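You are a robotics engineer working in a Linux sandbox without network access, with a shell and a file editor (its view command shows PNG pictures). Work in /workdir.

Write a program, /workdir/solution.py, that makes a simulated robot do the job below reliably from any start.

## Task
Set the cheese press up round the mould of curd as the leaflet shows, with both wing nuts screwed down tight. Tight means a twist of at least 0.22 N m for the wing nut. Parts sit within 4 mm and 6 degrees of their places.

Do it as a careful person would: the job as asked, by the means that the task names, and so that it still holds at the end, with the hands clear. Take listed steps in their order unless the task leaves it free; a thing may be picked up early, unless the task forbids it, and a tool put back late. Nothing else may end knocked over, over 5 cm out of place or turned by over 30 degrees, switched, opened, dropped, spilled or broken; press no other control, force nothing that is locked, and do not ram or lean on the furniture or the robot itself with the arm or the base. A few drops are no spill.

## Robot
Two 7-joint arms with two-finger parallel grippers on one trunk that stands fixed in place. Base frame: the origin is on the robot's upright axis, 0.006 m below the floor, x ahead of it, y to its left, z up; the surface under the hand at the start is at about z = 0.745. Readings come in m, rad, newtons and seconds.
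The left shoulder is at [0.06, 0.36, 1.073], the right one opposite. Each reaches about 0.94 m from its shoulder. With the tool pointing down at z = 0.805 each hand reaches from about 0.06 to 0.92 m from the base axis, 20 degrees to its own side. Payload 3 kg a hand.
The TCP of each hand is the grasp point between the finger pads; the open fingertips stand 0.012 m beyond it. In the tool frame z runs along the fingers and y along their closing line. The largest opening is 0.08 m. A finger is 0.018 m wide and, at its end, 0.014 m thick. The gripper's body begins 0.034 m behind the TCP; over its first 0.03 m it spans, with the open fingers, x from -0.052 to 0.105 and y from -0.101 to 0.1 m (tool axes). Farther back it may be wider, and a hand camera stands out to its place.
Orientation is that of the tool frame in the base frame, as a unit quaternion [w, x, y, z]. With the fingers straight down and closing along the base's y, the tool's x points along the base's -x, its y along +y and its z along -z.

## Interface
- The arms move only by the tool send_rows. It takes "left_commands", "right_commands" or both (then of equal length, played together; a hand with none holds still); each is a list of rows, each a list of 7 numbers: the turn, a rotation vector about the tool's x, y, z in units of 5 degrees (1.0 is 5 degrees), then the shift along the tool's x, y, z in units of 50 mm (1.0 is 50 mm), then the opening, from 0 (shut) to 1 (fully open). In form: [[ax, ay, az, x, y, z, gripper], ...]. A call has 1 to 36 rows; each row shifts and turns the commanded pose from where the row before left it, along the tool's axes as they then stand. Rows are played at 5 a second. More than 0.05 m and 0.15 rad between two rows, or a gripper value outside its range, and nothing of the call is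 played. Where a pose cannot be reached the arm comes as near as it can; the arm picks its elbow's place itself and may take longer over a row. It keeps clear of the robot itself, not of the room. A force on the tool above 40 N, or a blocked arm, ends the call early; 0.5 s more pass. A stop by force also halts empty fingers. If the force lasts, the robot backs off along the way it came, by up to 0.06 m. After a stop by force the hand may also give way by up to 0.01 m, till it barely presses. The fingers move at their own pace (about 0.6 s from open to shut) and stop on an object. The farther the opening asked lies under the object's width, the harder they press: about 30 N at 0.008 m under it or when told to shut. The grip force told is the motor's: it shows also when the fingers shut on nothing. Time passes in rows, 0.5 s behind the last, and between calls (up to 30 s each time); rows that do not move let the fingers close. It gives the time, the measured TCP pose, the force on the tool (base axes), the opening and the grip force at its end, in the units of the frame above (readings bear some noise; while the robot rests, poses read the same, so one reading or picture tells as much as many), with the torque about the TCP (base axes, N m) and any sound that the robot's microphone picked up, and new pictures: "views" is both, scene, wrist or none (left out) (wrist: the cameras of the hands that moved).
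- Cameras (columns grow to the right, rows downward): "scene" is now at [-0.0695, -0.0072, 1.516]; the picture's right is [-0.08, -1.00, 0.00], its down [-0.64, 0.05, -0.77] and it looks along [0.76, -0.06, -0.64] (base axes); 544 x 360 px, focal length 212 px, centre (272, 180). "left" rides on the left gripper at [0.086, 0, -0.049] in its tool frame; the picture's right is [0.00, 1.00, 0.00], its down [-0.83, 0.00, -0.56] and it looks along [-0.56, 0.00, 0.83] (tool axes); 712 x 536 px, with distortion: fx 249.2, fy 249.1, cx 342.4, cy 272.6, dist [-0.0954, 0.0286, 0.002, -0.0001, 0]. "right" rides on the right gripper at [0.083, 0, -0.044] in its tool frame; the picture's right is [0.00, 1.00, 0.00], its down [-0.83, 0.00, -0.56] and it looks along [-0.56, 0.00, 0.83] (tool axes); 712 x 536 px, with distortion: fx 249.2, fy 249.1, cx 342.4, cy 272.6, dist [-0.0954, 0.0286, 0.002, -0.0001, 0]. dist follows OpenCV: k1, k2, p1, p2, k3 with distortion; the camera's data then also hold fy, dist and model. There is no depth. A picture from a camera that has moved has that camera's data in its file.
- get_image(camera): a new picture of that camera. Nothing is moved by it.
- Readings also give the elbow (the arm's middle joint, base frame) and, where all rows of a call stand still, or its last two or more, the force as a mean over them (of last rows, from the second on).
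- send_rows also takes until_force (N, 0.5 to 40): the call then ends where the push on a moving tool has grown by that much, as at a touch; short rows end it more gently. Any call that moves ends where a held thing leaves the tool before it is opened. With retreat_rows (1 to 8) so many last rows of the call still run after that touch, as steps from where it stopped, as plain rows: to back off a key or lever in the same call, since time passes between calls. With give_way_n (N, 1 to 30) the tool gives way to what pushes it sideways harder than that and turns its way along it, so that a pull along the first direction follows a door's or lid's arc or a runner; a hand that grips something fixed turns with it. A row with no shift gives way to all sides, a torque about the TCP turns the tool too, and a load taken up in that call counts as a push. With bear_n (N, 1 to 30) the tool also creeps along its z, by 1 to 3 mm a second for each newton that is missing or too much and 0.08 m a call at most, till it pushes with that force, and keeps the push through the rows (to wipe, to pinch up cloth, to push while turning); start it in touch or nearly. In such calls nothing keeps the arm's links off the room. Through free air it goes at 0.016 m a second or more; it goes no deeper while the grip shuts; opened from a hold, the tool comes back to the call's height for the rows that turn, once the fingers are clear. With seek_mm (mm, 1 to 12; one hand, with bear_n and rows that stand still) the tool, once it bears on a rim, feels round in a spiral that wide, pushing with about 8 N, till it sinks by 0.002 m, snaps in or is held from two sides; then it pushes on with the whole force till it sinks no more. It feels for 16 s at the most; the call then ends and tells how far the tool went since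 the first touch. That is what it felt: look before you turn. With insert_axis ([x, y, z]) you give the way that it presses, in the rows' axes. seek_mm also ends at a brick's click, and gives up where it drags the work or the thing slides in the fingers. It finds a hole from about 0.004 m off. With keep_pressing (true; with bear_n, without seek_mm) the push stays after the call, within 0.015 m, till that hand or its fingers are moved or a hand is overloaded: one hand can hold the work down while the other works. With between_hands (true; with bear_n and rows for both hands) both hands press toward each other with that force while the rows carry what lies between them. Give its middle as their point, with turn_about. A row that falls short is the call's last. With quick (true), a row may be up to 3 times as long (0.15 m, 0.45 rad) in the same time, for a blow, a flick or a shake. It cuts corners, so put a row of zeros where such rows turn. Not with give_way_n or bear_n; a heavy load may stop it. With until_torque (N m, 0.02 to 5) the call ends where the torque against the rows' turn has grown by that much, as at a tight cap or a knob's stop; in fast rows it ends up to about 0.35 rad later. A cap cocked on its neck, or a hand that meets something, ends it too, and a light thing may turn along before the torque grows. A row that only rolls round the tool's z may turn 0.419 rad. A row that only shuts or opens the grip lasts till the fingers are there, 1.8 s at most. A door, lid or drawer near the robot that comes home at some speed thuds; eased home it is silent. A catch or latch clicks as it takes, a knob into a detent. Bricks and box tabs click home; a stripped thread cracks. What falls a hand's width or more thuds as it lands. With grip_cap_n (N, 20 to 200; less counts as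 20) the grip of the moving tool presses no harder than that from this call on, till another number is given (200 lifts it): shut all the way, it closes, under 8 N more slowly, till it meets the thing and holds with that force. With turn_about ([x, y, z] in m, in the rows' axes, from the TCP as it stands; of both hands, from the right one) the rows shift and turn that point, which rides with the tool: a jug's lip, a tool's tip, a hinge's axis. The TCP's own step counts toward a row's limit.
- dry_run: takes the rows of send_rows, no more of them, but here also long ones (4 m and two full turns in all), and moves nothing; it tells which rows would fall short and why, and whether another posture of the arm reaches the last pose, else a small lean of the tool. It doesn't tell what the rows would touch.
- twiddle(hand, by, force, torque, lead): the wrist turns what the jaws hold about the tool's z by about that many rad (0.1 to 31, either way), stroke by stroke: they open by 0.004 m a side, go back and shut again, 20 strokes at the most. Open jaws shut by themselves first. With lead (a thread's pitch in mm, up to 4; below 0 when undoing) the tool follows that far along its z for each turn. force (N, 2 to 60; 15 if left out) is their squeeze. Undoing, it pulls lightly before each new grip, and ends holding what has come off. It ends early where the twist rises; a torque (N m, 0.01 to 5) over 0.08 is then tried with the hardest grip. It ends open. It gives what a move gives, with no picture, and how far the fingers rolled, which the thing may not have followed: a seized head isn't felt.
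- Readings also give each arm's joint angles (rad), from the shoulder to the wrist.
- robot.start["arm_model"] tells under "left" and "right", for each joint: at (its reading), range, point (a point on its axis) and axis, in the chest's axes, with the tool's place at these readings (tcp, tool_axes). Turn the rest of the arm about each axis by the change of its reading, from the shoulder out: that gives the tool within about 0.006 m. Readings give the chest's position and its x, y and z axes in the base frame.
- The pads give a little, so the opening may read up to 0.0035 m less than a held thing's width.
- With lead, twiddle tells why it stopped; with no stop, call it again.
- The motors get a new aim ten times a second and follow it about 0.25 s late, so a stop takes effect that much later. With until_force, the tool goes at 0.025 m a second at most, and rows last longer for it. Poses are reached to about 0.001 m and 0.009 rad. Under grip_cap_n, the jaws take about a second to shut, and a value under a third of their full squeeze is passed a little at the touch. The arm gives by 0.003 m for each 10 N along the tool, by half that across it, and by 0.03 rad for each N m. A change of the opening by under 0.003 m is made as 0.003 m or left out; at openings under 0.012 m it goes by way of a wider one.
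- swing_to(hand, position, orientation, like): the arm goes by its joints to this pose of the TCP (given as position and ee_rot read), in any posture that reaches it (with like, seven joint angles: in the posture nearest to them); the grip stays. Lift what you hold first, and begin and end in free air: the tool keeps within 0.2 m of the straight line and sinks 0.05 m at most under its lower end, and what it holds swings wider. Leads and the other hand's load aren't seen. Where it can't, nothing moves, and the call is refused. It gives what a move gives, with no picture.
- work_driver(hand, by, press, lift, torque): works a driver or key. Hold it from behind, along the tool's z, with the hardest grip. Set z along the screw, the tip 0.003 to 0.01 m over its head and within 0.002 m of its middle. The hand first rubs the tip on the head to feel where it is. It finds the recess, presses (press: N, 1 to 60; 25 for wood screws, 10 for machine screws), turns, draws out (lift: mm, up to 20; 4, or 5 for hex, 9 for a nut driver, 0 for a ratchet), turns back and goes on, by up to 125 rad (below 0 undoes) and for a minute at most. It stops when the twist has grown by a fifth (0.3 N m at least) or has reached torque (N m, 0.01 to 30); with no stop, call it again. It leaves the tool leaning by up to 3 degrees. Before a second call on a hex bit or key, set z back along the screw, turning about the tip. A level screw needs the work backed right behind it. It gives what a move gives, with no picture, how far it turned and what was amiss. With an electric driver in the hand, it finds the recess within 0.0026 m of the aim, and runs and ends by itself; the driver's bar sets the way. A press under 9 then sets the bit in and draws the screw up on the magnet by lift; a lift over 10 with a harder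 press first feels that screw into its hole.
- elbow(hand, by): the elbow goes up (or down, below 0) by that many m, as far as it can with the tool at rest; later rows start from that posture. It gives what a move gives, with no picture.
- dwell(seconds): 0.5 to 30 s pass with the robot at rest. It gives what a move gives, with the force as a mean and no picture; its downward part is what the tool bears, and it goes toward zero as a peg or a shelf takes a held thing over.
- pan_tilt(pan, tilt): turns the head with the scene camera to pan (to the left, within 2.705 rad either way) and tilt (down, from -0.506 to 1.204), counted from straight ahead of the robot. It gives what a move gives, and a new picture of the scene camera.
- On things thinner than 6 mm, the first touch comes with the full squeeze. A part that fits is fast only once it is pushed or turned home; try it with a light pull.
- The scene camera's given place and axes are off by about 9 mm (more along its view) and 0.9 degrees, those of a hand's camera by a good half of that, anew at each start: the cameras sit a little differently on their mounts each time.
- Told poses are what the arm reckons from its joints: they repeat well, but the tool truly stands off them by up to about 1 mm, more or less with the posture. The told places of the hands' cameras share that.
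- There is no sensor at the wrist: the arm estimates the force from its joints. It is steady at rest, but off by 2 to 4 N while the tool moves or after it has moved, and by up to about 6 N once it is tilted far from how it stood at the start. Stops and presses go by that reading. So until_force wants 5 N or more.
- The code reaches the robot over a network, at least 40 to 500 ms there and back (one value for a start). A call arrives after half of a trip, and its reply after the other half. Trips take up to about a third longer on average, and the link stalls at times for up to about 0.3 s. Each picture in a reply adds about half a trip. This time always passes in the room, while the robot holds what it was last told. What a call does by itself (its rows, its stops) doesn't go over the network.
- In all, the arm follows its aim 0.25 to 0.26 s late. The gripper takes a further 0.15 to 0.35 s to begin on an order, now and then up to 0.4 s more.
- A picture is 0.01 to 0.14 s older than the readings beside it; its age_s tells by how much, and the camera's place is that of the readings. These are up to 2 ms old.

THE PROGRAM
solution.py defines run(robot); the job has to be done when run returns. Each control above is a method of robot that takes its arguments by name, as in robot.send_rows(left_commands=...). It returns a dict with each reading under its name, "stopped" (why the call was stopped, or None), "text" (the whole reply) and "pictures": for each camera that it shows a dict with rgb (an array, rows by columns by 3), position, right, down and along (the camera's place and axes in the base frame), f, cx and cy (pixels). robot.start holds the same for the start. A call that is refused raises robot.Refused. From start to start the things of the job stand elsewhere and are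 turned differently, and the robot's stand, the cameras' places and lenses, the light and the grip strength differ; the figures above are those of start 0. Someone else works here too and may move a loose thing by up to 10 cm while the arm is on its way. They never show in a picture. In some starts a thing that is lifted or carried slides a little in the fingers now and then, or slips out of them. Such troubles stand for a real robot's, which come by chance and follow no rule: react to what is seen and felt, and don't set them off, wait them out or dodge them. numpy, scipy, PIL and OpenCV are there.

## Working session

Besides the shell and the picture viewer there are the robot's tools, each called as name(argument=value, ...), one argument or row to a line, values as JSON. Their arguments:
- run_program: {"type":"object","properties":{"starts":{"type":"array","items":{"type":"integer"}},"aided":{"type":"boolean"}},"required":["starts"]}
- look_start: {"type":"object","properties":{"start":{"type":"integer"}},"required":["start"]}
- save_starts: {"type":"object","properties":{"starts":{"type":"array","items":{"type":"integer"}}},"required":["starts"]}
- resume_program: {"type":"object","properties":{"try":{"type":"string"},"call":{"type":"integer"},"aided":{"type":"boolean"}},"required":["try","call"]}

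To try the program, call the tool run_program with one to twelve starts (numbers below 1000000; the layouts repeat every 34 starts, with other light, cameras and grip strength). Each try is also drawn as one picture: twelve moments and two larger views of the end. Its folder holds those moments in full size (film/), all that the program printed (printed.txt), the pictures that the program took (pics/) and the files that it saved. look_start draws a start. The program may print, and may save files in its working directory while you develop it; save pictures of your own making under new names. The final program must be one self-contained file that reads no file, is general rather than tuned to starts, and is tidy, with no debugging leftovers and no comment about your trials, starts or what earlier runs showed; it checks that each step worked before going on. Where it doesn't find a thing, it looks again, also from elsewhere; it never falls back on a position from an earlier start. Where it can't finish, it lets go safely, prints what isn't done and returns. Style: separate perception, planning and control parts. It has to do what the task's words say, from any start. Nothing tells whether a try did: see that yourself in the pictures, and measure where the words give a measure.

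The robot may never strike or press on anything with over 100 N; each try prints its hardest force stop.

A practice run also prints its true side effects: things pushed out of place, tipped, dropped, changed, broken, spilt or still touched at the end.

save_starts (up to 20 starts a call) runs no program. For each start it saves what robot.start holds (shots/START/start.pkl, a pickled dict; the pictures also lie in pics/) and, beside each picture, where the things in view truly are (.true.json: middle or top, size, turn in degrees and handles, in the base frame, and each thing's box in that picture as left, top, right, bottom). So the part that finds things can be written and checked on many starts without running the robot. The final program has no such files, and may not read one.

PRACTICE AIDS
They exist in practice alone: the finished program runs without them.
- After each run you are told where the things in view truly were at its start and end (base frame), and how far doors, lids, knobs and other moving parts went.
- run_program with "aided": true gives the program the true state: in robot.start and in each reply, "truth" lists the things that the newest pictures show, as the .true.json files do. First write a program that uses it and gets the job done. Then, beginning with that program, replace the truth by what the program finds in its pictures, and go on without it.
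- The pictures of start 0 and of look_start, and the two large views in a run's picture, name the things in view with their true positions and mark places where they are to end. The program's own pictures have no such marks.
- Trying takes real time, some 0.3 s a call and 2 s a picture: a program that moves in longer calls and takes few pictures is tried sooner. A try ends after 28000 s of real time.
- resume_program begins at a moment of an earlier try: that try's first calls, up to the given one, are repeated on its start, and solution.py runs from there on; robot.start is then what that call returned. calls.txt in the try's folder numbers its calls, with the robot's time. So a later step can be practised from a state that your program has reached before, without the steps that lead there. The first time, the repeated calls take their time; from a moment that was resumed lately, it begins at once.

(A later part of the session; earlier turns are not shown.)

```bash
cd /workdir && cat src/e_planning.py
```

```text
# =====================================================================================
# Planning
# =====================================================================================

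DOWN = np.diag([-1.0, 1.0, -1.0])
WIDE_OPEN = 0.08
BARRED = 100  # the cost of what can't be done
DRAG_STEP = 0.02
ROOMY = 0.03  # more clearance than this is of no further use


def tool_pose(point, twist, pointing=-Z):
    """With no twist, the hand's camera is on the side towards the robot."""
    return Pose(point, aligning(-Z, pointing) @ turn(Z, twist) @ DOWN)


def twist_of(pose):
    return bearing(-aligning(pose.R[:, 2], -Z) @ pose.R[:, 0])


def beads(a, b, radius):
    """Spheres (x, y, z, radius) strung from a to b."""
    a, b = np.array([*a, radius]), np.array([*b, radius])
    count = int(norm(b - a) / radius) + 1
    return a + (b - a) * (np.arange(count + 1) / count)[:, None]


HAND = np.vstack(
    [beads((s * x, -y, z), (s * x, y, z), radius) for s in (-1, 1)
     for x, y, z, radius in ((0.011, 0.093, -0.043, 0.009), (0.010, 0.088, -0.066, 0.015),
                             (0.015, 0.085, -0.095, 0.018))]
    + [beads((0, -0.03, -0.044), (0, 0.03, -0.044), 0.01),
       beads((-0.038, 0, -0.061), (-0.038, 0, -0.073), 0.019),
       beads((0.088, 0, -0.065), (0.099, 0, -0.068), 0.021),
       beads((0.035, 0, -0.097), (0.08, 0, -0.075), 0.007),
       beads((0, -0.045, -0.14), (0, 0.045, -0.14), 0.047)])
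FINGER = np.vstack([beads((x, 0.005, 0.007), (x, 0.0095, 0.007), 0.005) for x in (-0.004, 0.004)]
                   + [beads((0, 0.008, -0.002), (0, 0.018, -0.024), 0.009)])


def finger_beads(gap):
    one = FINGER + [0, gap / 2, 0, 0]
    return np.vstack([one, one * [1, -1, 1, 1]])


def carried(pose, spheres):
    return np.c_[pose.outer(spheres[:, :3]), spheres[:, 3]]


def dots(points):
    return np.c_[points, np.zeros(len(points))]


def clearance(spheres, things, floor=-np.inf):
    """The least distance from the spheres to the things and to a level floor, up to ROOMY."""
    least = min(ROOMY, (spheres[:, 2] - spheres[:, 3]).min() - floor)
    for thing in things:
        reach = thing.shape.extent + least + spheres[:, 3]
        near = spheres[norm(spheres[:, :3] - thing.middle) < reach]
        if len(near):
            least = min(least, (thing.distance(near[:, :3]) - near[:, 3]).min())
    return least


class Limb:
    """What an arm reaches, and the room that it takes up, with its elbow up."""

    UPPER_ARM, FOREARM, STRETCH, ROLL = 0.3266, 0.3928, 0.715, 156

    def __init__(self, side, shoulder):
        self.side, self.shoulder = side, shoulder  # side is 1 on the left, -1 on the right

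    @lru_cache(maxsize=8)
    def posture(self, pose):
        """The last joint's hub, the wrist's centre, the elbow, and the forearm's axis."""
        axis = pose.R[:, 2]
        hub = pose.p - 0.207 * axis
        forearm = unit(hub - self.shoulder) - 0.6 * Z
        for _ in range(2):
            wrist = hub - 0.088 * unit(forearm - (forearm @ axis) * axis)
            length = norm(wrist - self.shoulder)
            line = (wrist - self.shoulder) / length
            down = unit(line[2] * line - Z)
            dip = np.arccos(min((self.FOREARM ** 2 + length ** 2 - self.UPPER_ARM ** 2)
                                / (2 * self.FOREARM * length), 1))
            forearm = np.cos(dip + 0.21) * line + np.sin(dip + 0.21) * down
        return hub, wrist, wrist - self.FOREARM * (np.cos(dip) * line + np.sin(dip) * down), forearm

    def roll(self, pose):
        """How far the last joint stands from the middle of its range."""
        return wrap(bearing(-self.posture(pose)[3] @ pose.R) + 45 * self.side)

    def strain(self, pose):
        """Zero for an easy pose, more towards the joints' limits, BARRED beyond them."""
        _, wrist, _, forearm = self.posture(pose)
        line, axis = wrist - self.shoulder, pose.R[:, 2]
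        swing = angle_between(cross(axis, forearm), cross(line, Z))
        spare = np.array([(self.STRETCH - norm(line)) / 0.02, (norm(line) - 0.3) / 0.05,
                          (self.ROLL - abs(self.roll(pose))) / 30, (100 - swing) / 30,
                          (angle_between(forearm, axis) - 5) / 15])
        return np.maximum(1 - spare, 0).sum() + BARRED * (spare.min() < 0)

    def body(self, pose):
        """Spheres round the forearm, the wrist and the hand, without the fingers."""
        hub, wrist, elbow, _ = self.posture(pose)
        fork = wrist + 0.075 * self.side * unit(cross(wrist - hub, pose.R[:, 2]))
        return np.vstack([carried(pose, HAND), beads(hub, wrist, 0.066), beads(wrist, elbow, 0.07),
                          beads(fork, (wrist + elbow) / 2, 0.068)])

    def touching(self, point, lean, inwards, twist):
        """The tool's pose with its shut fingertips down on a point, leaning away from the arm."""
        away = bearing(point - self.shoulder) - self.side * inwards
        pose = tool_pose(point, away + twist, turn(Z, away) @ turn(Y, -lean) @ -Z)
        return pose + pose.R @ (np.clip(10 * pose.R[2], -1, 1) * [0.009, 0.014, 0.012])

    def between(self, a, b, step=0.015, degrees=6.0):
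        """Poses on from a to b, twisting the way round that the last joint allows."""
        twists = [twist_of(a), twist_of(b)]
        swing = bearing(b.p - self.shoulder) - bearing(a.p - self.shoulder)
        about = self.roll(b) - self.roll(a) + swing
        by = about + wrap(twists[1] - twists[0] - about)
        lean = angle_between(a.R[:, 2], b.R[:, 2])
        count = int(max(norm(b.p - a.p) / step, (abs(by) + lean) / degrees)) + 1
        for share in np.arange(1, count + 1) / count:
            yield tool_pose(a.p + share * (b.p - a.p), twists[0] + share * by,
                            unit(a.R[:, 2] + share * (b.R[:, 2] - a.R[:, 2])))


@dataclass(frozen=True)
class Handling:
    """How a part is taken."""

    width: float  # between the pads
    gap: float  # the opening to come and go with
    level: float  # of the pads' middle above the part's foot
    floor: float  # the fingertips stay this far above its foot
    lift: float  # that brings it clear of its peg
    spots: tuple = ((0.0, 0.0),)  # for the pads, seen from above; they close along the part's y
    leans: tuple = (0, 15, 30, 45)
    drop: float = 0.0005  # it is let go this far above its seat
    slack: float = 0.003  # or, at a touch, this far
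    cants: tuple = (0,)
    tips: tuple = (0,)  # it rights itself if it is set down tipped by so much
    roll: float = 0  # about the fingers; 90 takes a fallen part by its ends


HANDLING = {
    TRAY: Handling(0.004, 0.020, 0.017, 0.009, 0.02, ((0, 0.060), (0, -0.060)), (0, 15, 30)),
    MOULD: Handling(0.0035, 0.024, 0.070, 0.0, 0.02, ((0, 0.0435), (0, -0.0435))),
    FOLLOWER: Handling(0.022, 0.040, 0.023, 0.013, 0.02),
    PUSHER: Handling(0.040, 0.060, 0.045, 0.0, 0.02),
    PRESSURE_BAR: Handling(0.036, 0.052, 0.011, 0.003, 0.02, ((-0.047, 0), (-0.054, 0)), (0, 10)),
    TOP_BAR: Handling(0.036, 0.052, 0.010, 0.003, 0.02, ((0, 0), (-0.025, 0), (-0.05, 0)),
                      (0, 10, 20)),
    SPRING: Handling(0.020, 0.034, 0.038, 0.0, 0.04, slack=0.012),
    WASHER: Handling(0.024, 0.038, 0.003, -0.008, 0.025, drop=0.006, slack=0.011),
    NUT: Handling(0.0176, 0.030, 0.009, 0.002, 0.025, leans=(0, 10, 20, 30)),
    PIN: Handling(0.016, 0.034, 0.075, 0.0, 0.04),
}
BAR_BY_ITS_END = replace(HANDLING[TOP_BAR], leans=(0, 18, 28, 38), cants=(0, 6),
                         spots=((-0.097, 0), (0.097, 0)))


def from_its_side(width, level, tips=(0,), leans=(30, 38, 45, 52, 62, 72, 90, 110, 135), **more):
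    return Handling(width, width + 0.009, level, 0.0005, 0.025, leans=leans, tips=tips, **more)


# The ways to take a part that has fallen over. The first is the best for standing it up.
WHEN_FALLEN = {
    MOULD: [from_its_side(0.0035, 0.070, spots=HANDLING[MOULD].spots)],
    PUSHER: [from_its_side(0.040, 0.045), from_its_side(0.040, 0.015),
             from_its_side(0.060, 0.030, leans=(90,), roll=90)],
    SPRING: [from_its_side(0.020, 0.031, (0, -9, 9)), from_its_side(0.020, 0.020),
             from_its_side(0.020, 0.009), from_its_side(0.040, 0.020, leans=(90,), roll=90)],
    NUT: [from_its_side(0.039, 0.014, (0, -20, 20)), from_its_side(0.021, 0.010, leans=(90,), roll=90)],
    PIN: [from_its_side(0.016, 0.075), *(from_its_side(0.007, level) for level in (0.05, 0.03, 0.01))],
}


def handlings(thing):
    return WHEN_FALLEN.get(thing.shape, []) if thing.fallen else [HANDLING[thing.shape]]


def facings(thing):
    """The axes that a part may be reckoned to have. The y of a fallen one is level."""
    if not thing.fallen:
        return [pose.R for pose in same_looks(thing.shape, thing.pose)]
    return [axes_of(cross(up, thing.pose.R[:, 2]), thing.pose.R[:, 2]) for up in (Z, -Z)]


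def tip_level(pose, gap):
    """The level of the fingers' lowest corner."""
    return pose.p[2] - abs(pose.R[2]) @ [0.009, gap / 2 + 0.014, 0.012]


@dataclass(frozen=True)
class Grasp:
    """A way to take a part."""

    rules: Handling
    facing: np.ndarray  # the axes that the part is reckoned to have
    spot: tuple = (0, 0)
    lean: float = 0  # about the closing line
    cant: float = 0  # of the closing line, which adds to the reach

    def on(self, thing):
        """The tool's pose for this grasp of the thing as it now lies."""
        frame = Pose(thing.pose.p, aligning(self.facing[:, 2], thing.pose.R[:, 2]) @ self.facing)
        if thing.shape.period or thing.fallen:
            frame = min((Pose(frame.p, axes) for axes in facings(thing)), key=frame.angle_to)
        cant = turn(X, self.cant * np.sign(frame.R[0, 1]))
        pads = frame @ Pose((*self.spot, self.rules.level), cant @ DOWN @ turn(Y, self.lean))
        pose = pads @ standing(-PAD_MIDDLE * Z, self.rules.roll)
        return pose + max(thing.lowest + self.rules.floor - tip_level(pose, self.rules.gap), 0) * Z


@dataclass
class Seat:
    """Where a part belongs, and from how far above it has to be let down."""

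    pose: Pose
    entry: float


@dataclass
class Transfer:
    limb: Limb
    grasp: Grasp
    seat: Seat
    cost: float


@dataclass
class Drag:
    bar: Thing
    limb: Limb
    press: Pose  # of the tool, in the bar's frame
    track: list  # the bar's poses
    cost: float


class Planner:
    """Chooses arms, grasps and ways among the things of a scene."""

    def __init__(self, scene, limbs):
        self.scene, self.limbs = scene, limbs

    def column_cost(self, limb, pose, rise, gap, thing):
        """How awkward it is to come straight down to this pose, at a thing, and to leave it."""
        strain = max(limb.strain(pose), limb.strain(pose + rise * Z))
        if strain >= BARRED:
            return strain + 20
        steps = np.linspace(0, rise, int(rise / 0.026) + 2)[:, None, None] * [0, 0, 1, 0]
        others = self.scene.others(thing)
        body = clearance(np.vstack(limb.body(pose) + steps), others, self.scene.table)
        cost = strain + 3 * (1 - body / ROOMY) ** 2
        if body < 0.002:
            return BARRED + cost
        between_tips = flat(pose.outer(0.012 * Z)) + tip_level(pose, gap) * Z
        beside = [other for other in others if other.distance(between_tips) > 0.003]
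        fingers = clearance(np.vstack(carried(pose, finger_beads(gap)) + steps), beside)
        return cost + max(1 - fingers / 0.01, 0) + BARRED * (fingers < 0.001)

    def grasp_cost(self, limb, pose, rise, rules, thing):
        return (self.column_cost(limb, pose, rise, rules.gap, thing) + abs(limb.roll(pose)) / 400
                + 3 * abs(pose.R[2, 1]))

    def pick_cost(self, limb, thing, grasp):
        pose = grasp.on(thing)
        cost = self.grasp_cost(limb, pose, 0.05, grasp.rules, thing)
        return BARRED if cost < BARRED and clearance(carried(pose, HAND), [thing]) < 0.003 else cost

    def placing(self, limb, thing, rules, hold, seat):
        """The cost and the tool's pose for seating a part that has this pose in the hand."""
        options, seated = [], thing.at(seat.pose)
        if seated.fallen:
            hold = Pose(hold.p, axes_of(Y, hold.R[:, 2]))
        for axes, tip in itertools.product(facings(seated), rules.tips):
            pose = Pose(seat.pose.p, axes) @ hold.inverse()
            pose = pose.turned(turn(pose.R[:, 1], tip), seat.pose.p)
            options.append((self.grasp_cost(limb, pose, seat.entry + 0.02, rules, thing)
                            + abs(tip) / 30, pose))
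        return min(options, key=first)

    def styles(self, rules):
        """Arms and grasps to take a part with, the most upright first."""
        leans = sorted({s * lean for lean in rules.leans for s in (-1, 1)}, key=abs)
        for lean, cant, spot, limb in itertools.product(leans, rules.cants, rules.spots, self.limbs):
            yield limb, Grasp(rules, np.eye(3), spot, lean, cant)

    def picks(self, thing, ways):
        """The cost, arm and grasp of each style in which the thing can be taken, the best first."""
        found = []
        for limb, style in itertools.chain(*map(self.styles, ways)):
            cost = abs(style.lean) / (60 if thing.fallen else 20) + 10 * abs(style.spot[0])
            grasps = (replace(style, facing=axes) for axes in facings(thing))
            found.append(min(((cost + self.pick_cost(limb, thing, grasp), limb, grasp)
                              for grasp in grasps), key=first))
        return sorted((pick for pick in found if pick[0] < BARRED), key=first)

    def transfer(self, thing, seat, picks=None):
        """The best way to take a part so that the same grasp seats it, or None."""
        best = Transfer(None, None, seat, BARRED)
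        for cost, limb, grasp in self.picks(thing, handlings(thing)[:1]) if picks is None else picks:
            if cost < best.cost:
                hold = grasp.on(thing).inverse() @ thing.pose
                cost += self.placing(limb, thing, grasp.rules, hold, seat)[0]
                best = min(best, Transfer(limb, grasp, seat, cost), key=lambda plan: plan.cost)
        return best if best.limb else None

    def handy_test(self, thing, seat=None):
        """A test of whether the part, standing at some pose, would be easy to take to the seat.

        With no seat: whether it would be easy to lift by one of its ends.
        """
        rules = replace(HANDLING[thing.shape], leans=(0, 10)) if seat else BAR_BY_ITS_END
        upright, grasps = thing.at(Pose()), []
        for limb, style in self.styles(rules):
            pose = style.on(upright)
            if not seat or self.placing(limb, thing, rules, pose.inverse(), seat)[0] < 3:
                grasps += [(limb, look @ pose) for look in same_looks(thing.shape, Pose())]
        limit = 0.8 if seat else 1.6
        return lambda place: any(
            self.column_cost(limb, place @ pose, 0.05, rules.gap + 0.01, thing) < limit
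            for limb, pose in grasps)

    def free_places(self, thing, lying=False):
        """Poses in which the table has room for the thing, the nearest first."""
        model = posed(thing.shape, ON_ITS_SIDE).pose if lying else Pose()
        yaws = range(0, 360 if lying else thing.shape.period or 1, 30)
        spots = sorted(self.scene.table_spots(), key=lambda spot: norm(spot - thing.middle))
        places = (standing(spot, yaw) @ model for spot in spots for yaw in yaws)
        return (place for place in places if self.scene.on_table(thing.at(place))
                and clearance(dots(thing.at(place).skin), self.scene.others(thing)) >= ROOMY)

    def transfer_to_any(self, thing, ways, places):
        """The best of the first few transfers that there are to these places; or None."""
        picks = self.picks(thing, ways)
        plans = (self.transfer(thing, Seat(place, 0.0), picks)
                 for place in itertools.islice(places, 300 * bool(picks)))
        return cheapest(itertools.islice(filter(None, plans), 5))

    def relay(self, thing, seat):
        """A transfer to a free place on the table from which the part is easy to take; or None."""
        places = filter(self.handy_test(thing, seat), self.free_places(thing))
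        if thing.shape in BARS:
            return self.transfer_to_any(thing, [BAR_BY_ITS_END], places)
        ways = [replace(way, leans=[lean for lean in way.leans if lean < 80]) for way in handlings(thing)]
        return self.transfer_to_any(thing, ways, itertools.islice(places, 60))

    def turn_round(self, thing):
        """A transfer that lays a fallen part down so that it can be stood up; or None."""
        def promising(place):
            upright = Seat(standing(flat(place.p) + self.scene.table * Z, place.yaw), 0.0)
            return self.transfer(thing.at(place), upright)

        places = filter(promising, self.free_places(thing, lying=True))
        return self.transfer_to_any(thing, handlings(thing), places)

    def room_test(self, limb, now, gap, load):
        """A measure of the room round the arm, the hand and its load at any pose of the tool."""
        things, extras = self.scene.others(load), finger_beads(gap)
        if load:
            extras = np.vstack([extras, dots(now.inner(load.skin))])
        return lambda pose: clearance(np.vstack([limb.body(pose), carried(pose, extras)]), things,
                                      self.scene.table)

    def rest_pose(self, limb):
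        """High up at the arm's own side of the work, out of the other arm's way."""
        aside = max(limb.side * 0.52, self.scene.bounds[0][1] + 0.02)
        return tool_pose((0.68, aside, ROUGH_TABLE + 0.36), -20 * limb.side)

    def way_up(self, limb, pose, gap):
        """The highest pose, up to well over the rods, to which an empty hand can rise straight."""
        room = self.room_test(limb, pose, gap, None)
        while pose.p[2] < self.scene.table + ROD_TOP + 0.07:
            higher = pose + 0.02 * Z
            if limb.strain(higher) >= BARRED or room(higher) < min(room(pose), 0.004) - 0.002:
                break
            pose = higher
        return pose

    def side_view(self, limb, now, hover, gap, load=None):
        """A pose near the hovering one from which the camera sees its target another way."""
        room, level = self.room_test(limb, now, gap, load), turn(Z, twist_of(hover))
        for rise, shift in itertools.product(
                (0.015, 0.04, 0.08), ((0.06, 0.025), (0.06, -0.025), (0.03, 0.04), (0.03, -0.04),
                                      (0, 0.05), (0, -0.05), (-0.02, 0.05), (-0.02, -0.05))):
            pose = hover + level @ (*shift, rise)
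            if limb.strain(pose) < BARRED and room(pose) > 0.012:
                return pose
        return hover

    def sighting_poses(self, limb, now, hover, gap, load):
        """Poses from which the camera sees past the load to its seat, and last the hovering one."""
        room = self.room_test(limb, now, gap, load)
        beside = [hover @ Pose(aside * Y) for aside in (-0.045, 0.045) if load.shape in BARS]
        beside = [pose for pose in beside if limb.strain(pose) < BARRED and room(pose) > 0.012]
        beside.sort(key=lambda pose: norm(pose.p - now.p))
        return [*(beside or [self.side_view(limb, now, hover, gap, load)]), hover]

    def route(self, limb, start, goal, gap, load=None):
        """The corners of a free way from start to goal, or None. A load is carried low."""
        room = self.room_test(limb, start, gap, load)
        ends = [(end.p, room(end) - 0.002) for end in (start, goal)]

        def free(pose):
            wanted = min(0.016, *(have + 0.3 * max(norm(pose.p - p) - 0.06, 0) for p, have in ends))
            reached = limb.strain(pose) < BARRED or norm(pose.p - start.p) < 0.03
            return reached and room(pose) >= wanted

        for vias in self.detours(limb, start, goal, 4 if load else 0):
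            if all(map(free, vias)):
                legs = list(zip([start] + vias, vias + [goal]))
                if all(free(pose) for leg in legs for pose in limb.between(*leg)):
                    return vias + [goal]
        return None

    def detours(self, limb, start, goal, height_cost):
        """Pairs of poses to pass through, the cheapest first."""
        yield []
        straight = [start, *limb.between(start, goal)]
        low, high = min(start.p[2], goal.p[2]), self.scene.table + 0.42
        dice, count = np.random.default_rng(0), 1200
        shares = np.sort(dice.uniform(-0.4, 1.4, (2, count, 2)).clip(0, 1))
        points = start.p + shares[0, ..., None] * (goal.p - start.p)
        points += dice.normal(0, 0.09, (count, 2, 3)) * (dice.random((count, 2, 1)) < 0.6)
        points[..., 2] = low + (high - low) * dice.random((count, 1)) ** 1.5
        points[..., 2] = np.maximum(points[..., 2], [start.p[2], goal.p[2]])
        cost = (norm(points[:, 0] - start.p) + norm(points[:, 1] - points[:, 0])
                + norm(goal.p - points[:, 1]) + height_cost * points[..., 2].max(1))
        for i in np.argsort(cost):
            yield [Pose(point, straight[round(share * (len(straight) - 1))].R)
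                   for point, share in zip(points[i], shares[1, i])]

    def track(self, limb, bar, along, goal):
        """The poses of a bar that an arm draws by one point till it meets a goal; [] if it can't."""
        others = self.scene.others(bar)
        margin = min(0.005, clearance(dots(bar.skin), others) - 0.001)
        order, seen = itertools.count(), set()
        queue = [(0, next(order), [bar.pose])]
        while queue and len(seen) < 2500:
            spent, _, poses = heapq.heappop(queue)
            slid = bar.at(poses[-1])
            cell = (*np.round(slid.pose.p[:2] / [0.007, 0.016]), round(slid.pose.yaw / 6))
            if cell in seen or not self.scene.on_table(slid):
                continue
            room = clearance(dots(slid.skin), others)
            if room < margin:
                continue
            seen.add(cell)
            if len(poses) > 1 and goal(slid.pose):
                return poses
            point = slid.pose.outer(along * X)
            for pull in (DRAG_STEP * heading(way) for way in range(0, 360, 15)):
                homewards = slid.pose.R @ pull @ unit(flat(limb.shoulder - point)) / DRAG_STEP
                if homewards > -0.5 and pull[0] * np.sign(along) > -0.4 * DRAG_STEP:
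                    trailing = along * pull[1] / (along ** 2 + 0.08 ** 2)
                    pose = slid.pose.turned(spin(trailing * Z), point) + slid.pose.R @ pull
                    effort = 1 + 4 * abs(trailing) + 3 * max(-homewards, 0) + (room < 0.012)
                    heapq.heappush(queue, (spent + effort, next(order), poses + [pose]))
        return []

    def press(self, limb, bar, along, track):
        """The drag by shut fingertips that takes a bar the farthest and safest along a track."""
        others, point = self.scene.others(bar), bar.pose.outer((along, 0, bar.shape.height))

        def drag_for(choice):
            pose = limb.touching(point, *choice)
            press, rooms = bar.pose.inverse() @ pose, []
            for pose in (pose + 0.025 * Z, *(place @ press for place in track)):
                strain = limb.strain(pose)
                room = 0 if strain > BARRED else clearance(limb.body(pose), others, self.scene.table)
                rooms.append(room - 0.002 * strain)
                if rooms[-1] < 0.002:
                    break
            kept = [room for room in rooms if room >= 0.002]
            cost, left = BARRED + 10 * (3 - len(kept)), len(track) + 1 - len(kept)
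            if len(kept) > 2:
                cost = 3 * bool(left) + left + len(kept) / 10 + 4 * (1 - min(kept) / ROOMY) ** 2
            cost += choice[0] / 200 - np.tanh(min(rooms[-1], 0) / ROOMY) + strain % BARRED / 10
            return Drag(bar, limb, press, track[:len(kept) - 1], cost)

        best = differential_evolution(lambda choice: drag_for(choice).cost,
                                      [(5, 58), (-20, 100), (-90, 270)],
                                      maxiter=25, popsize=12, tol=0, seed=0, polish=False)
        return drag_for(best.x)

    def drag(self, bar, goal):
        """A way to slide a bar to, or at least towards, a pose that meets a goal; or None."""
        drags = []
        for limb, along in itertools.product(self.limbs, (-0.083, 0, 0.083)):
            if norm(flat(bar.pose.outer(along * X) - limb.shoulder)) < 0.94:
                track = self.track(limb, bar, along, goal)
                drags.append(track and self.press(limb, bar, along, track))
        return cheapest(drags)

    def shift(self, thing, seat):
        """The drag or the relay that brings an awkwardly placed part nearer to hand; or None."""
        if thing.shape not in BARS:
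            return self.relay(thing, seat) or thing.fallen and self.turn_round(thing)
        drag = self.drag(thing, self.handy_test(thing, seat))
        if drag and drag.cost < 2.5:
            return drag
        return (self.relay(thing, seat)
                or cheapest([drag, self.drag(thing, self.handy_test(thing))])
                or self.make_way(thing))

    def steadying(self, limb, nut):
        """The pose in which a hand bears on the base while the other one turns a nut; or None."""
        corners = self.scene.base.pose.outer(lattice([-0.1, 0.1], [-0.055, 0.055], [BASE_TOP]))
        corner = corners[norm(corners - limb.shoulder).argmin()]
        options = []
        for choice in lattice([30, 40, 50, 60], range(-20, 61, 20), range(-90, 270, 45)):
            pose = limb.touching(corner, *choice)
            if clearance(limb.body(pose + 0.03 * Z), [Thing(SWEEP, nut.pose)]) > 0.02:
                options.append((self.column_cost(limb, pose + 0.01 * Z, 0.02, 0, None)
                                + choice[0] / 100 + abs(limb.roll(pose)) / 400, pose))
        cost, pose = min(options, key=first, default=(BARRED, None))
        return pose if cost < BARRED else None

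    def make_way(self, bar):
        """A drag that takes the other bar well away from this one; or None."""
        others = [thing for shape in BARS for thing in self.scene.loose(shape) if thing is not bar]
        return cheapest(self.drag(other, lambda pose: norm(pose.p - bar.pose.p) > 0.42)
                        for other in others if norm(other.pose.p - bar.pose.p) < 0.40)


def cheapest(plans):
    return min((plan for plan in plans if plan and plan.cost < BARRED), key=lambda plan: plan.cost,
               default=None)


def survey_poses(limb, round_number):
    """Poses high above the table from which a hand's camera sees it all; others in each round."""
    shift = 0.03 * min(round_number, 1) * heading(100.0 * round_number)
    return [tool_pose((x, limb.side * y, ROUGH_TABLE + z) + shift, limb.side * twist)
            for x, y, z, twist in ((0.60, 0.36, 0.34, 0), (0.75, 0.32, 0.33, 20),
                                   (0.70, 0.24, 0.33, -110), (0.72, 0.12, 0.33, -25),
                                   (0.63, 0.04, 0.34, -70))]
```

```bash
cd /workdir && cat src/c_vision.py
```

```text
# =====================================================================================
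# Perception
# =====================================================================================

ROUGH_TABLE = 0.74  # the table's height, to within some 0.015

# Tints against the grey table top in the same picture: brightness, red over green and green over
# blue, as logarithms. Then their spread in brightness, in saturation and in hue.
COLOURS = {
    "table": ((-0.05, 0.0, 0.0), (0.22, 0.04, 0.045)),
    "wood": ((0.15, 0.24, 0.37), (0.50, 0.17, 0.11)),
    "oak": ((-0.03, 0.31, 0.53), (0.45, 0.20, 0.11)),
    "walnut": ((-0.52, 0.26, 0.21), (0.38, 0.16, 0.10)),
    "white": ((0.52, 0.06, 0.08), (0.30, 0.09, 0.07)),
    "cream": ((0.33, 0.05, 0.15), (0.35, 0.16, 0.08)),
    "blue": ((-0.25, -0.26, -0.35), (0.65, 0.24, 0.13)),
    "orange": ((-0.03, 0.58, 0.78), (0.50, 0.38, 0.30)),
    "green": ((-0.54, -0.56, 0.49), (0.70, 0.30, 0.25)),
    "steel": ((0.30, 0.05, 0.04), (0.55, 0.13, 0.09)),
    "brass": ((-0.30, 0.33, 1.08), (0.70, 0.30, 0.18)),
    "red": ((-0.25, 0.92, 0.20), (0.45, 0.32, 0.32)),
}


def resemblance(tints, colour):
    mean, spread = COLOURS[colour]
    return np.exp(-0.5 * norm((tints - mean) @ turn(X, bearing(mean[1:])) / spread) ** 2)


def sample(image, pixels):
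    """The image's values at any array of pixel places."""
    places = pixels.reshape(-1, 2).astype(np.float32)
    padded = np.pad(places, ((0, 1024 - len(places) % 1024), (0, 0))).reshape(-1, 1024, 2)
    values = cv2.remap(image, padded, None, cv2.INTER_LINEAR, borderMode=cv2.BORDER_REPLICATE)
    tail = image.shape[2:]
    return values.reshape(-1, *tail)[:len(places)].reshape(*pixels.shape[:-1], *tail)


def blurred(image, sigma):
    return cv2.GaussianBlur(image, (0, 0), sigma)


def hand_shape(gap):
    """What a hand hides from its own camera."""
    solids = [Box((0.044, 0.21, 0.08), (0, 0, -0.073))]
    for side in (-1, 1):
        solids += [Box((0.018, 0.0145, 0.019), (0, side * (gap / 2 + 0.0072), 0.003)),
                   Box((0.021, 0.020, 0.036), (0, side * (gap / 2 + 0.017), -0.021))]
    return Shape("hand", solids)


@dataclass
class Mount:
    """What is peculiar to a hand's camera."""

    error: Pose  # how it truly sits, in the frame that the robot tells for it
    grey: np.ndarray = None  # the tint that it gives the table
    place: Pose = None  # of that told frame on the tool


class View:
    """A picture of a hand's camera, with the pose and the opening of that hand."""

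    def __init__(self, picture, mount, tool, gap):
        self.picture, self.mount = picture, mount
        axes = np.array([picture["right"], picture["down"], picture["along"]]).T
        self.told = Pose(picture["position"], spin(rotvec(axes)))
        self.hand = Thing(hand_shape(gap), self.told @ mount.place.inverse() if mount.place else tool)
        self.focal = np.array([picture["f"], picture.get("fy", picture["f"])])
        self.centre = np.array([picture["cx"], picture["cy"]])
        self.lens = np.array(picture.get("dist", np.zeros(5)))
        self.size = np.array(picture["rgb"].shape[1::-1])
        self.load = None  # what the hand holds, where that hides things

    @property
    def eye(self):
        return self.told @ self.mount.error

    @cached_property
    def light(self):
        return blurred((self.picture["rgb"].astype(np.float32) / 255) ** 1.5, 0.7)

    @cached_property
    def tints(self):
        """The picture's brightness, red over green, and green over blue, as logarithms."""
        mixing = np.array([[1 / 3, 1, 0], [1 / 3, -1, 1], [1 / 3, 0, -1]], np.float32)
        return np.log(blurred(self.picture["rgb"].astype(np.float32), 0.8) + 10) @ mixing

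    def table_tints(self):
        points = lattice(0.78 + span(0.24, 0.025), span(0.55, 0.025), [ROUGH_TABLE])
        return sample(self.tints, self.project(points[self.shows(points)]))

    @cached_property
    def grey(self):
        """The table's tint in this picture, whose exposure differs a little from the others'."""
        seen = np.vstack([self.table_tints(), np.tile(self.mount.grey, (15, 1))])
        return np.median(seen[norm((seen - self.mount.grey) / COLOURS["table"][1]) < 1.5], axis=0)

    @cached_property
    def grain(self):
        """For each pixel, the doubled direction across an edge there; near zero if there is none."""
        logs = blurred(np.log(self.light + 0.02), 0.8)
        gx, gy = (cv2.Sobel(logs, -1, *order, scale=1 / 8) for order in ((1, 0), (0, 1)))
        xx, xy, yy = ((a * b).sum(-1) for a, b in ((gx, gx), (gx, gy), (gy, gy)))
        return blurred(np.dstack([xx - yy, 2 * xy]) / (xx + yy + 0.005)[..., None], 0.8)

    def project(self, points):
        """Pixel places; points behind the camera go far outside the picture."""
        q = self.eye.inner(points)
        x, y = (np.clip(q[..., i] / np.maximum(q[..., 2], 1e-6), -3, 3) for i in (0, 1))
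        k1, k2, p1, p2, k3 = self.lens
        r = x * x + y * y
        stretch = 1 + r * (k1 + r * (k2 + r * k3)) + 2 * (p1 * y + p2 * x)
        return np.stack([x * stretch + p2 * r, y * stretch + p1 * r], -1) * self.focal + self.centre

    def rays(self, pixels):
        """Directions in the camera's own axes."""
        plain = ((pixels - self.centre) / self.focal)[:, None]
        plain = cv2.undistortPointsIter(plain, np.eye(3), self.lens, None, None, (3, 40, 1e-9))[:, 0]
        return unit(np.c_[plain, np.ones(len(plain))])

    def shows(self, points, things=()):
        """Which of the points are in the picture, and hidden neither by the hand nor by things."""
        eye = self.eye.p
        shown = (abs(self.project(points) - self.size / 2) < self.size / 2 - 6).all(-1)
        sight = unit(points - eye)
        for thing in filter(None, (self.hand, self.load, *things)):
            to = thing.middle - eye
            near = shown & (to @ to - (sight @ to) ** 2 < thing.shape.extent ** 2)
            if near.any():
                shown[near] = ~(thing.hides(eye, points[near], 0.0008, 0.98, coloured=False)
                                | thing.hides(eye, points[near], -0.0005, 0.98, coloured=True))
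        return shown

    def shows_plainly(self, thing, others):
        near = norm(self.eye.p - thing.middle) < min(20 * thing.shape.extent, 0.5)
        return near and self.shows(thing.core, others).mean() > 0.7

    def across(self, points, tangents):
        """The pixel places of edge points, and the directions across the edges there."""
        pixels = self.project(points)
        return pixels, unit(self.project(points + 1e-4 * tangents) - pixels)[:, ::-1] * [1, -1]

    def outline(self, thing, others=(), pixels=4):
        """Points and tangents of the thing's edges that should show."""
        eye = thing.pose.inner(self.eye.p)
        points, tangents = thing.shape.outline(eye, pixels * norm(eye) / self.focal[0])
        points, tangents = thing.pose.outer(points), tangents @ thing.pose.R.T
        shown = self.shows(points, others)
        return points[shown], tangents[shown]

    def nearest_edges(self, points, tangents, reach):
        """For each edge point: the edge in the picture within reach, its normal, its clarity."""
        pixels, normals = self.across(points, tangents)
        steps = span(reach + 1, 0.5)
        light = sample(self.light, pixels[:, None] + steps[:, None] * normals[:, None])
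        slope = norm((light[:, 2:] - light[:, :-2]) / (light.mean(1, keepdims=True) + 0.02))
        before, here, after, steps = slope[:, :-2], slope[:, 1:-1], slope[:, 2:], steps[2:-2]
        peaks = here * (here >= before) * (here > after)
        best = (np.sqrt(peaks) * (1 - 0.5 * (steps / reach) ** 2)).argmax(1)
        at = np.arange(len(best)), best
        offset = 0.25 * (after - before)[at] / np.maximum((2 * here - before - after)[at], 1e-6)
        found = pixels + (steps[best] + offset.clip(-0.5, 0.5))[:, None] * normals
        return found, normals, np.clip((peaks[at] - 0.03) / 0.12, 0, 1)

    def edges_on(self, thing, count=700):
        """Points and tangents of the edges that the picture shows on a thing."""
        pixels = np.argwhere(norm(self.grain) > 0.45)[:, ::-1]
        points, tangents = self.cast(pixels, thing)
        some = slice(None, None, len(points) // count + 1)
        pixels, _, clarity = self.nearest_edges(points[some], tangents[some], 1.5)
        return self.cast(pixels[clarity > 0.5], thing)

    def cast(self, pixels, thing):
        """The points of a thing that these pixels show, and the way that the grain runs there."""
        eye, rays = self.eye, self.rays(pixels) @ self.eye.R.T
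        depth = thing.depth(eye.p, rays, 0.0008)
        hit = depth < self.hand.depth(eye.p, rays, 0.002)
        across = np.arctan2(*sample(self.grain, pixels[hit]).T[::-1]) / 2
        along = np.stack([-np.sin(across), np.cos(across)], -1)
        return (eye.p + (depth[hit, None] + 0.0008) * rays[hit],
                unit(self.rays(pixels[hit] + along) @ eye.R.T - rays[hit]))

    def likeness(self, points, colour):
        """From 0 to 1: how like that colour the points look."""
        tints = sample(self.tints, self.project(points)) - self.grey
        bare = 0 if colour == "steel" else resemblance(tints, "table")
        return resemblance(tints, colour) * (1 - bare)


# Edges of a finger, in mm: along the tool's x, outwards from the pad's face, along the tool's z.
FINGER_EDGES = np.array([
    [(8.7, 1.0, 9.6), (8.7, 9.4, 9.6)], [(8.7, 9.4, 9.6), (8.7, 14.2, 9.6)],
    [(8.7, 14.2, 9.6), (8.7, 14.3, -4.0)], [(8.7, 9.4, 9.6), (8.7, 9.5, -8.4)],
    [(8.7, 7.5, -6.5), (-8.7, 7.7, -6.4)], [(-8.7, 7.0, -5.9), (-8.7, 0.5, -5.7)],
    [(8.7, 14.3, -4.0), (10.4, 26.6, -25.1)], [(-8.7, 7.7, -6.4), (-10.3, 17.1, -22.3)],
]) / 1000


def matched_rays(views):
    """For each pair of views, the rays to features of the room that both show."""
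    features = []
    for view in views:
        grey = cv2.cvtColor(view.picture["rgb"], cv2.COLOR_RGB2GRAY)
        above_fingers = int(view.project(view.hand.pose.outer((0, 0, 0.024)))[1])
        keys, marks = cv2.SIFT_create(contrastThreshold=0.015).detectAndCompute(
            grey[:above_fingers], None)
        if len(keys) > 10:
            features.append((view, view.rays(np.array([key.pt for key in keys]) - 0.25),
                             np.sqrt(marks / marks.sum(1, keepdims=True))))
    for (a, rays_a, marks_a), (b, rays_b, marks_b) in itertools.combinations(features, 2):
        pairs = np.array([(best.queryIdx, best.trainIdx)
                          for best, second in cv2.BFMatcher().knnMatch(marks_a, marks_b, k=2)
                          if best.distance < 0.8 * second.distance])
        if len(pairs) > 5 and norm(a.told.p - b.told.p) > 0.03:
            yield a, b, rays_a[pairs[:, 0]], rays_b[pairs[:, 1]]


def commonest_tint(views):
    seen = np.vstack([view.table_tints() for view in views])[::len(views)]
    company = norm((seen[:, None] - seen) / COLOURS["table"][1]) < 1
    return np.median(seen[company[company.sum(1).argmax()]], axis=0)


def calibrate(views):
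    """Find how a camera sits, from views with the hand wide open. Returns how well it fits.

    Rays to the same feature have to meet, and the fingers have to show where they are.
    """
    mount, matches = views[0].mount, list(matched_rays(views))
    mount.grey = commonest_tint(views)
    mean = np.mean([view.picture["rgb"] for view in views], axis=0)
    places = [view.hand.pose.inverse() @ view.told for view in views]
    mount.place = Pose(np.mean([place.p for place in places], axis=0),
                       Rotation.from_matrix([place.R for place in places]).mean().as_matrix())
    still = View({**views[0].picture, "rgb": mean}, mount, Pose(), 0.08)
    still.told = mount.place
    points, tangents = joined([segment(*((edge + [0, 0.04, 0]) * [1, side, 1]), 0.0015, 0.15)
                               for edge in FINGER_EDGES for side in (-1, 1)])

    def ray_gaps(error):
        mount.error, gaps = Pose(error[:3], spin(error[3:])), [np.zeros(1)]
        for a, b, rays_a, rays_b in matches:
            rays_a, rays_b, line = rays_a @ a.eye.R.T, rays_b @ b.eye.R.T, b.eye.p - a.eye.p
            plane_a, plane_b = np.cross(line, rays_a), np.cross(line, rays_b)
            gaps.append((plane_a * rays_b).sum(1) / np.hypot(norm(plane_a), norm(plane_b)))
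        return np.concatenate(gaps) * still.focal[0]

    def solve(error, limit, reach=None):
        good = abs(ray_gaps(error)) < limit
        found, normals, clarity = still.nearest_edges(points, tangents, reach or 1)

        def misfit(trial):
            gaps = ray_gaps(trial)[good]
            edges = ((still.project(points) - found) * normals).sum(1) * clarity * bool(reach)
            return np.r_[gaps, 0.5 * edges, trial / 0.05]

        return least_squares(misfit, error, loss="cauchy", f_scale=limit / 4, x_scale=0.01).x

    error = solve(solve(np.zeros(6), 12), 4)
    mount.error = Pose(R=spin(error[3:]))
    shifts = lattice(span(0.012, 0.0008), span(0.012, 0.0008), span(0.024, 0.0012))
    error[:3] = shifts[edge_votes(still, points, tangents, -shifts @ still.told.R.T).argmax()]
    for reach in (4, 2, 1.5):
        error = solve(error, 2, reach)
    mount.error = Pose(error[:3], spin(error[3:]))
    return edge_votes(still, points, tangents, np.zeros((1, 3)))[0] / len(points)


def edge_votes(view, points, tangents, shifts):
    """For each shift, about how many of the edge points then lie on edges of their direction."""
    nx, ny = view.across(points, tangents)[1].T
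    doubled = np.stack([nx * nx - ny * ny, 2 * nx * ny], -1)
    batches = np.array_split(shifts, len(shifts) // 2000 + 1)
    return np.concatenate([(sample(view.grain, view.project(points + batch[:, None])) * doubled)
                           .sum((1, 2)) for batch in batches])


def search(guesses, views, shifts, others=()):
    """Of the guessed things, each shifted in all the given ways, the one whose edges fit best."""
    results = []
    for guess in guesses:
        outlines = [view.outline(guess, others, 6) for view in views]
        votes = sum(edge_votes(view, *outline, shifts) for view, outline in zip(views, outlines))
        votes /= sum(len(points) for points, _ in outlines) + 10
        results.append((votes.max(), guess.at(guess.pose + shifts[votes.argmax()])))
    return max(results, key=first)[1]


# How far a fit may shift a thing (m) and turn it (degrees), along and about three axes.
ON_ITS_SUPPORT = (0.01, 0.01, 0, 0, 0, 10)
ABOUT_LEVEL = (0.01, 0.01, 0.0003, 0, 0, 10)
UPRIGHT = (0.01, 0.01, 0.005, 0, 0, 10)
ASKEW = (0.01, 0.01, 0.0007, 3, 3, 10)
PLAY = {THREADS: (0.0004, 0.0004, 0.0002, 0, 0, 0.1), CENTRE_HOLE: (0.001, 0.001, 0.0004, 0, 0, 0.3)}


def fit(thing, views, freedom, others=(), axes=np.eye(3), pivot=None, reaches=(4, 3, 2, 1.5, 1.5)):
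    """The thing, moved so that its edges lie on those in the views."""
    scale = np.r_[freedom[:3], np.radians(freedom[3:])]
    pivot = thing.middle if pivot is None else pivot
    change, moved = np.zeros(6), thing
    for reach in reaches:
        rows = []
        for view in views:
            points, tangents = view.outline(moved, others, 3)
            found, normals, clarity = view.nearest_edges(points, tangents, reach)
            pixels = view.project(points)
            nudges = [*axes.T, *(np.cross(axis, points - pivot) for axis in axes.T)]
            effects = [((view.project(points + 1e-5 * nudge) - pixels) * normals).sum(1) / 1e-5
                       for nudge in nudges]
            rows.append((np.transpose(effects) * scale, ((found - pixels) * normals).sum(1), clarity))
        effects, gaps, clarity = joined(rows)
        step = np.zeros(6)
        for tolerance in reach * np.array([1, 0.5, 0.35, 0.35]):
            weighted = effects.T * clarity / (1 + ((gaps - effects @ step) / tolerance) ** 2)
            step = np.linalg.solve(weighted @ effects + np.eye(6), weighted @ gaps - change)
        change += step
        shift, twist = (change * scale).reshape(2, 3) @ axes.T
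        moved = thing.at(thing.pose.turned(spin(twist), pivot) + shift)
    return moved


def agreement(thing, views, others=()):
    """About the share of the thing's outline that lies on edges in the views."""
    outlines = [view.outline(thing, others) for view in views]
    votes = sum(edge_votes(view, *outline, np.zeros((1, 3)))[0]
                for view, outline in zip(views, outlines))
    return max(votes, 0) / (4 + sum(len(points) for points, _ in outlines))


def evidence(thing, views, others=()):
    """How well edges and colour bear out that the thing is there: about 1 if it is."""
    core, mark = thing.core, thing.shape.mark
    likes = [view.likeness(core[view.shows(core, others)], mark.colour) for view in views]
    colour = np.interp(np.concatenate([[0.2], *likes]).mean(), [0, 0.25, 0.7], [0, 0.9, 1.05])
    return agreement(thing, views, others) / thing.shape.crispness * colour
```

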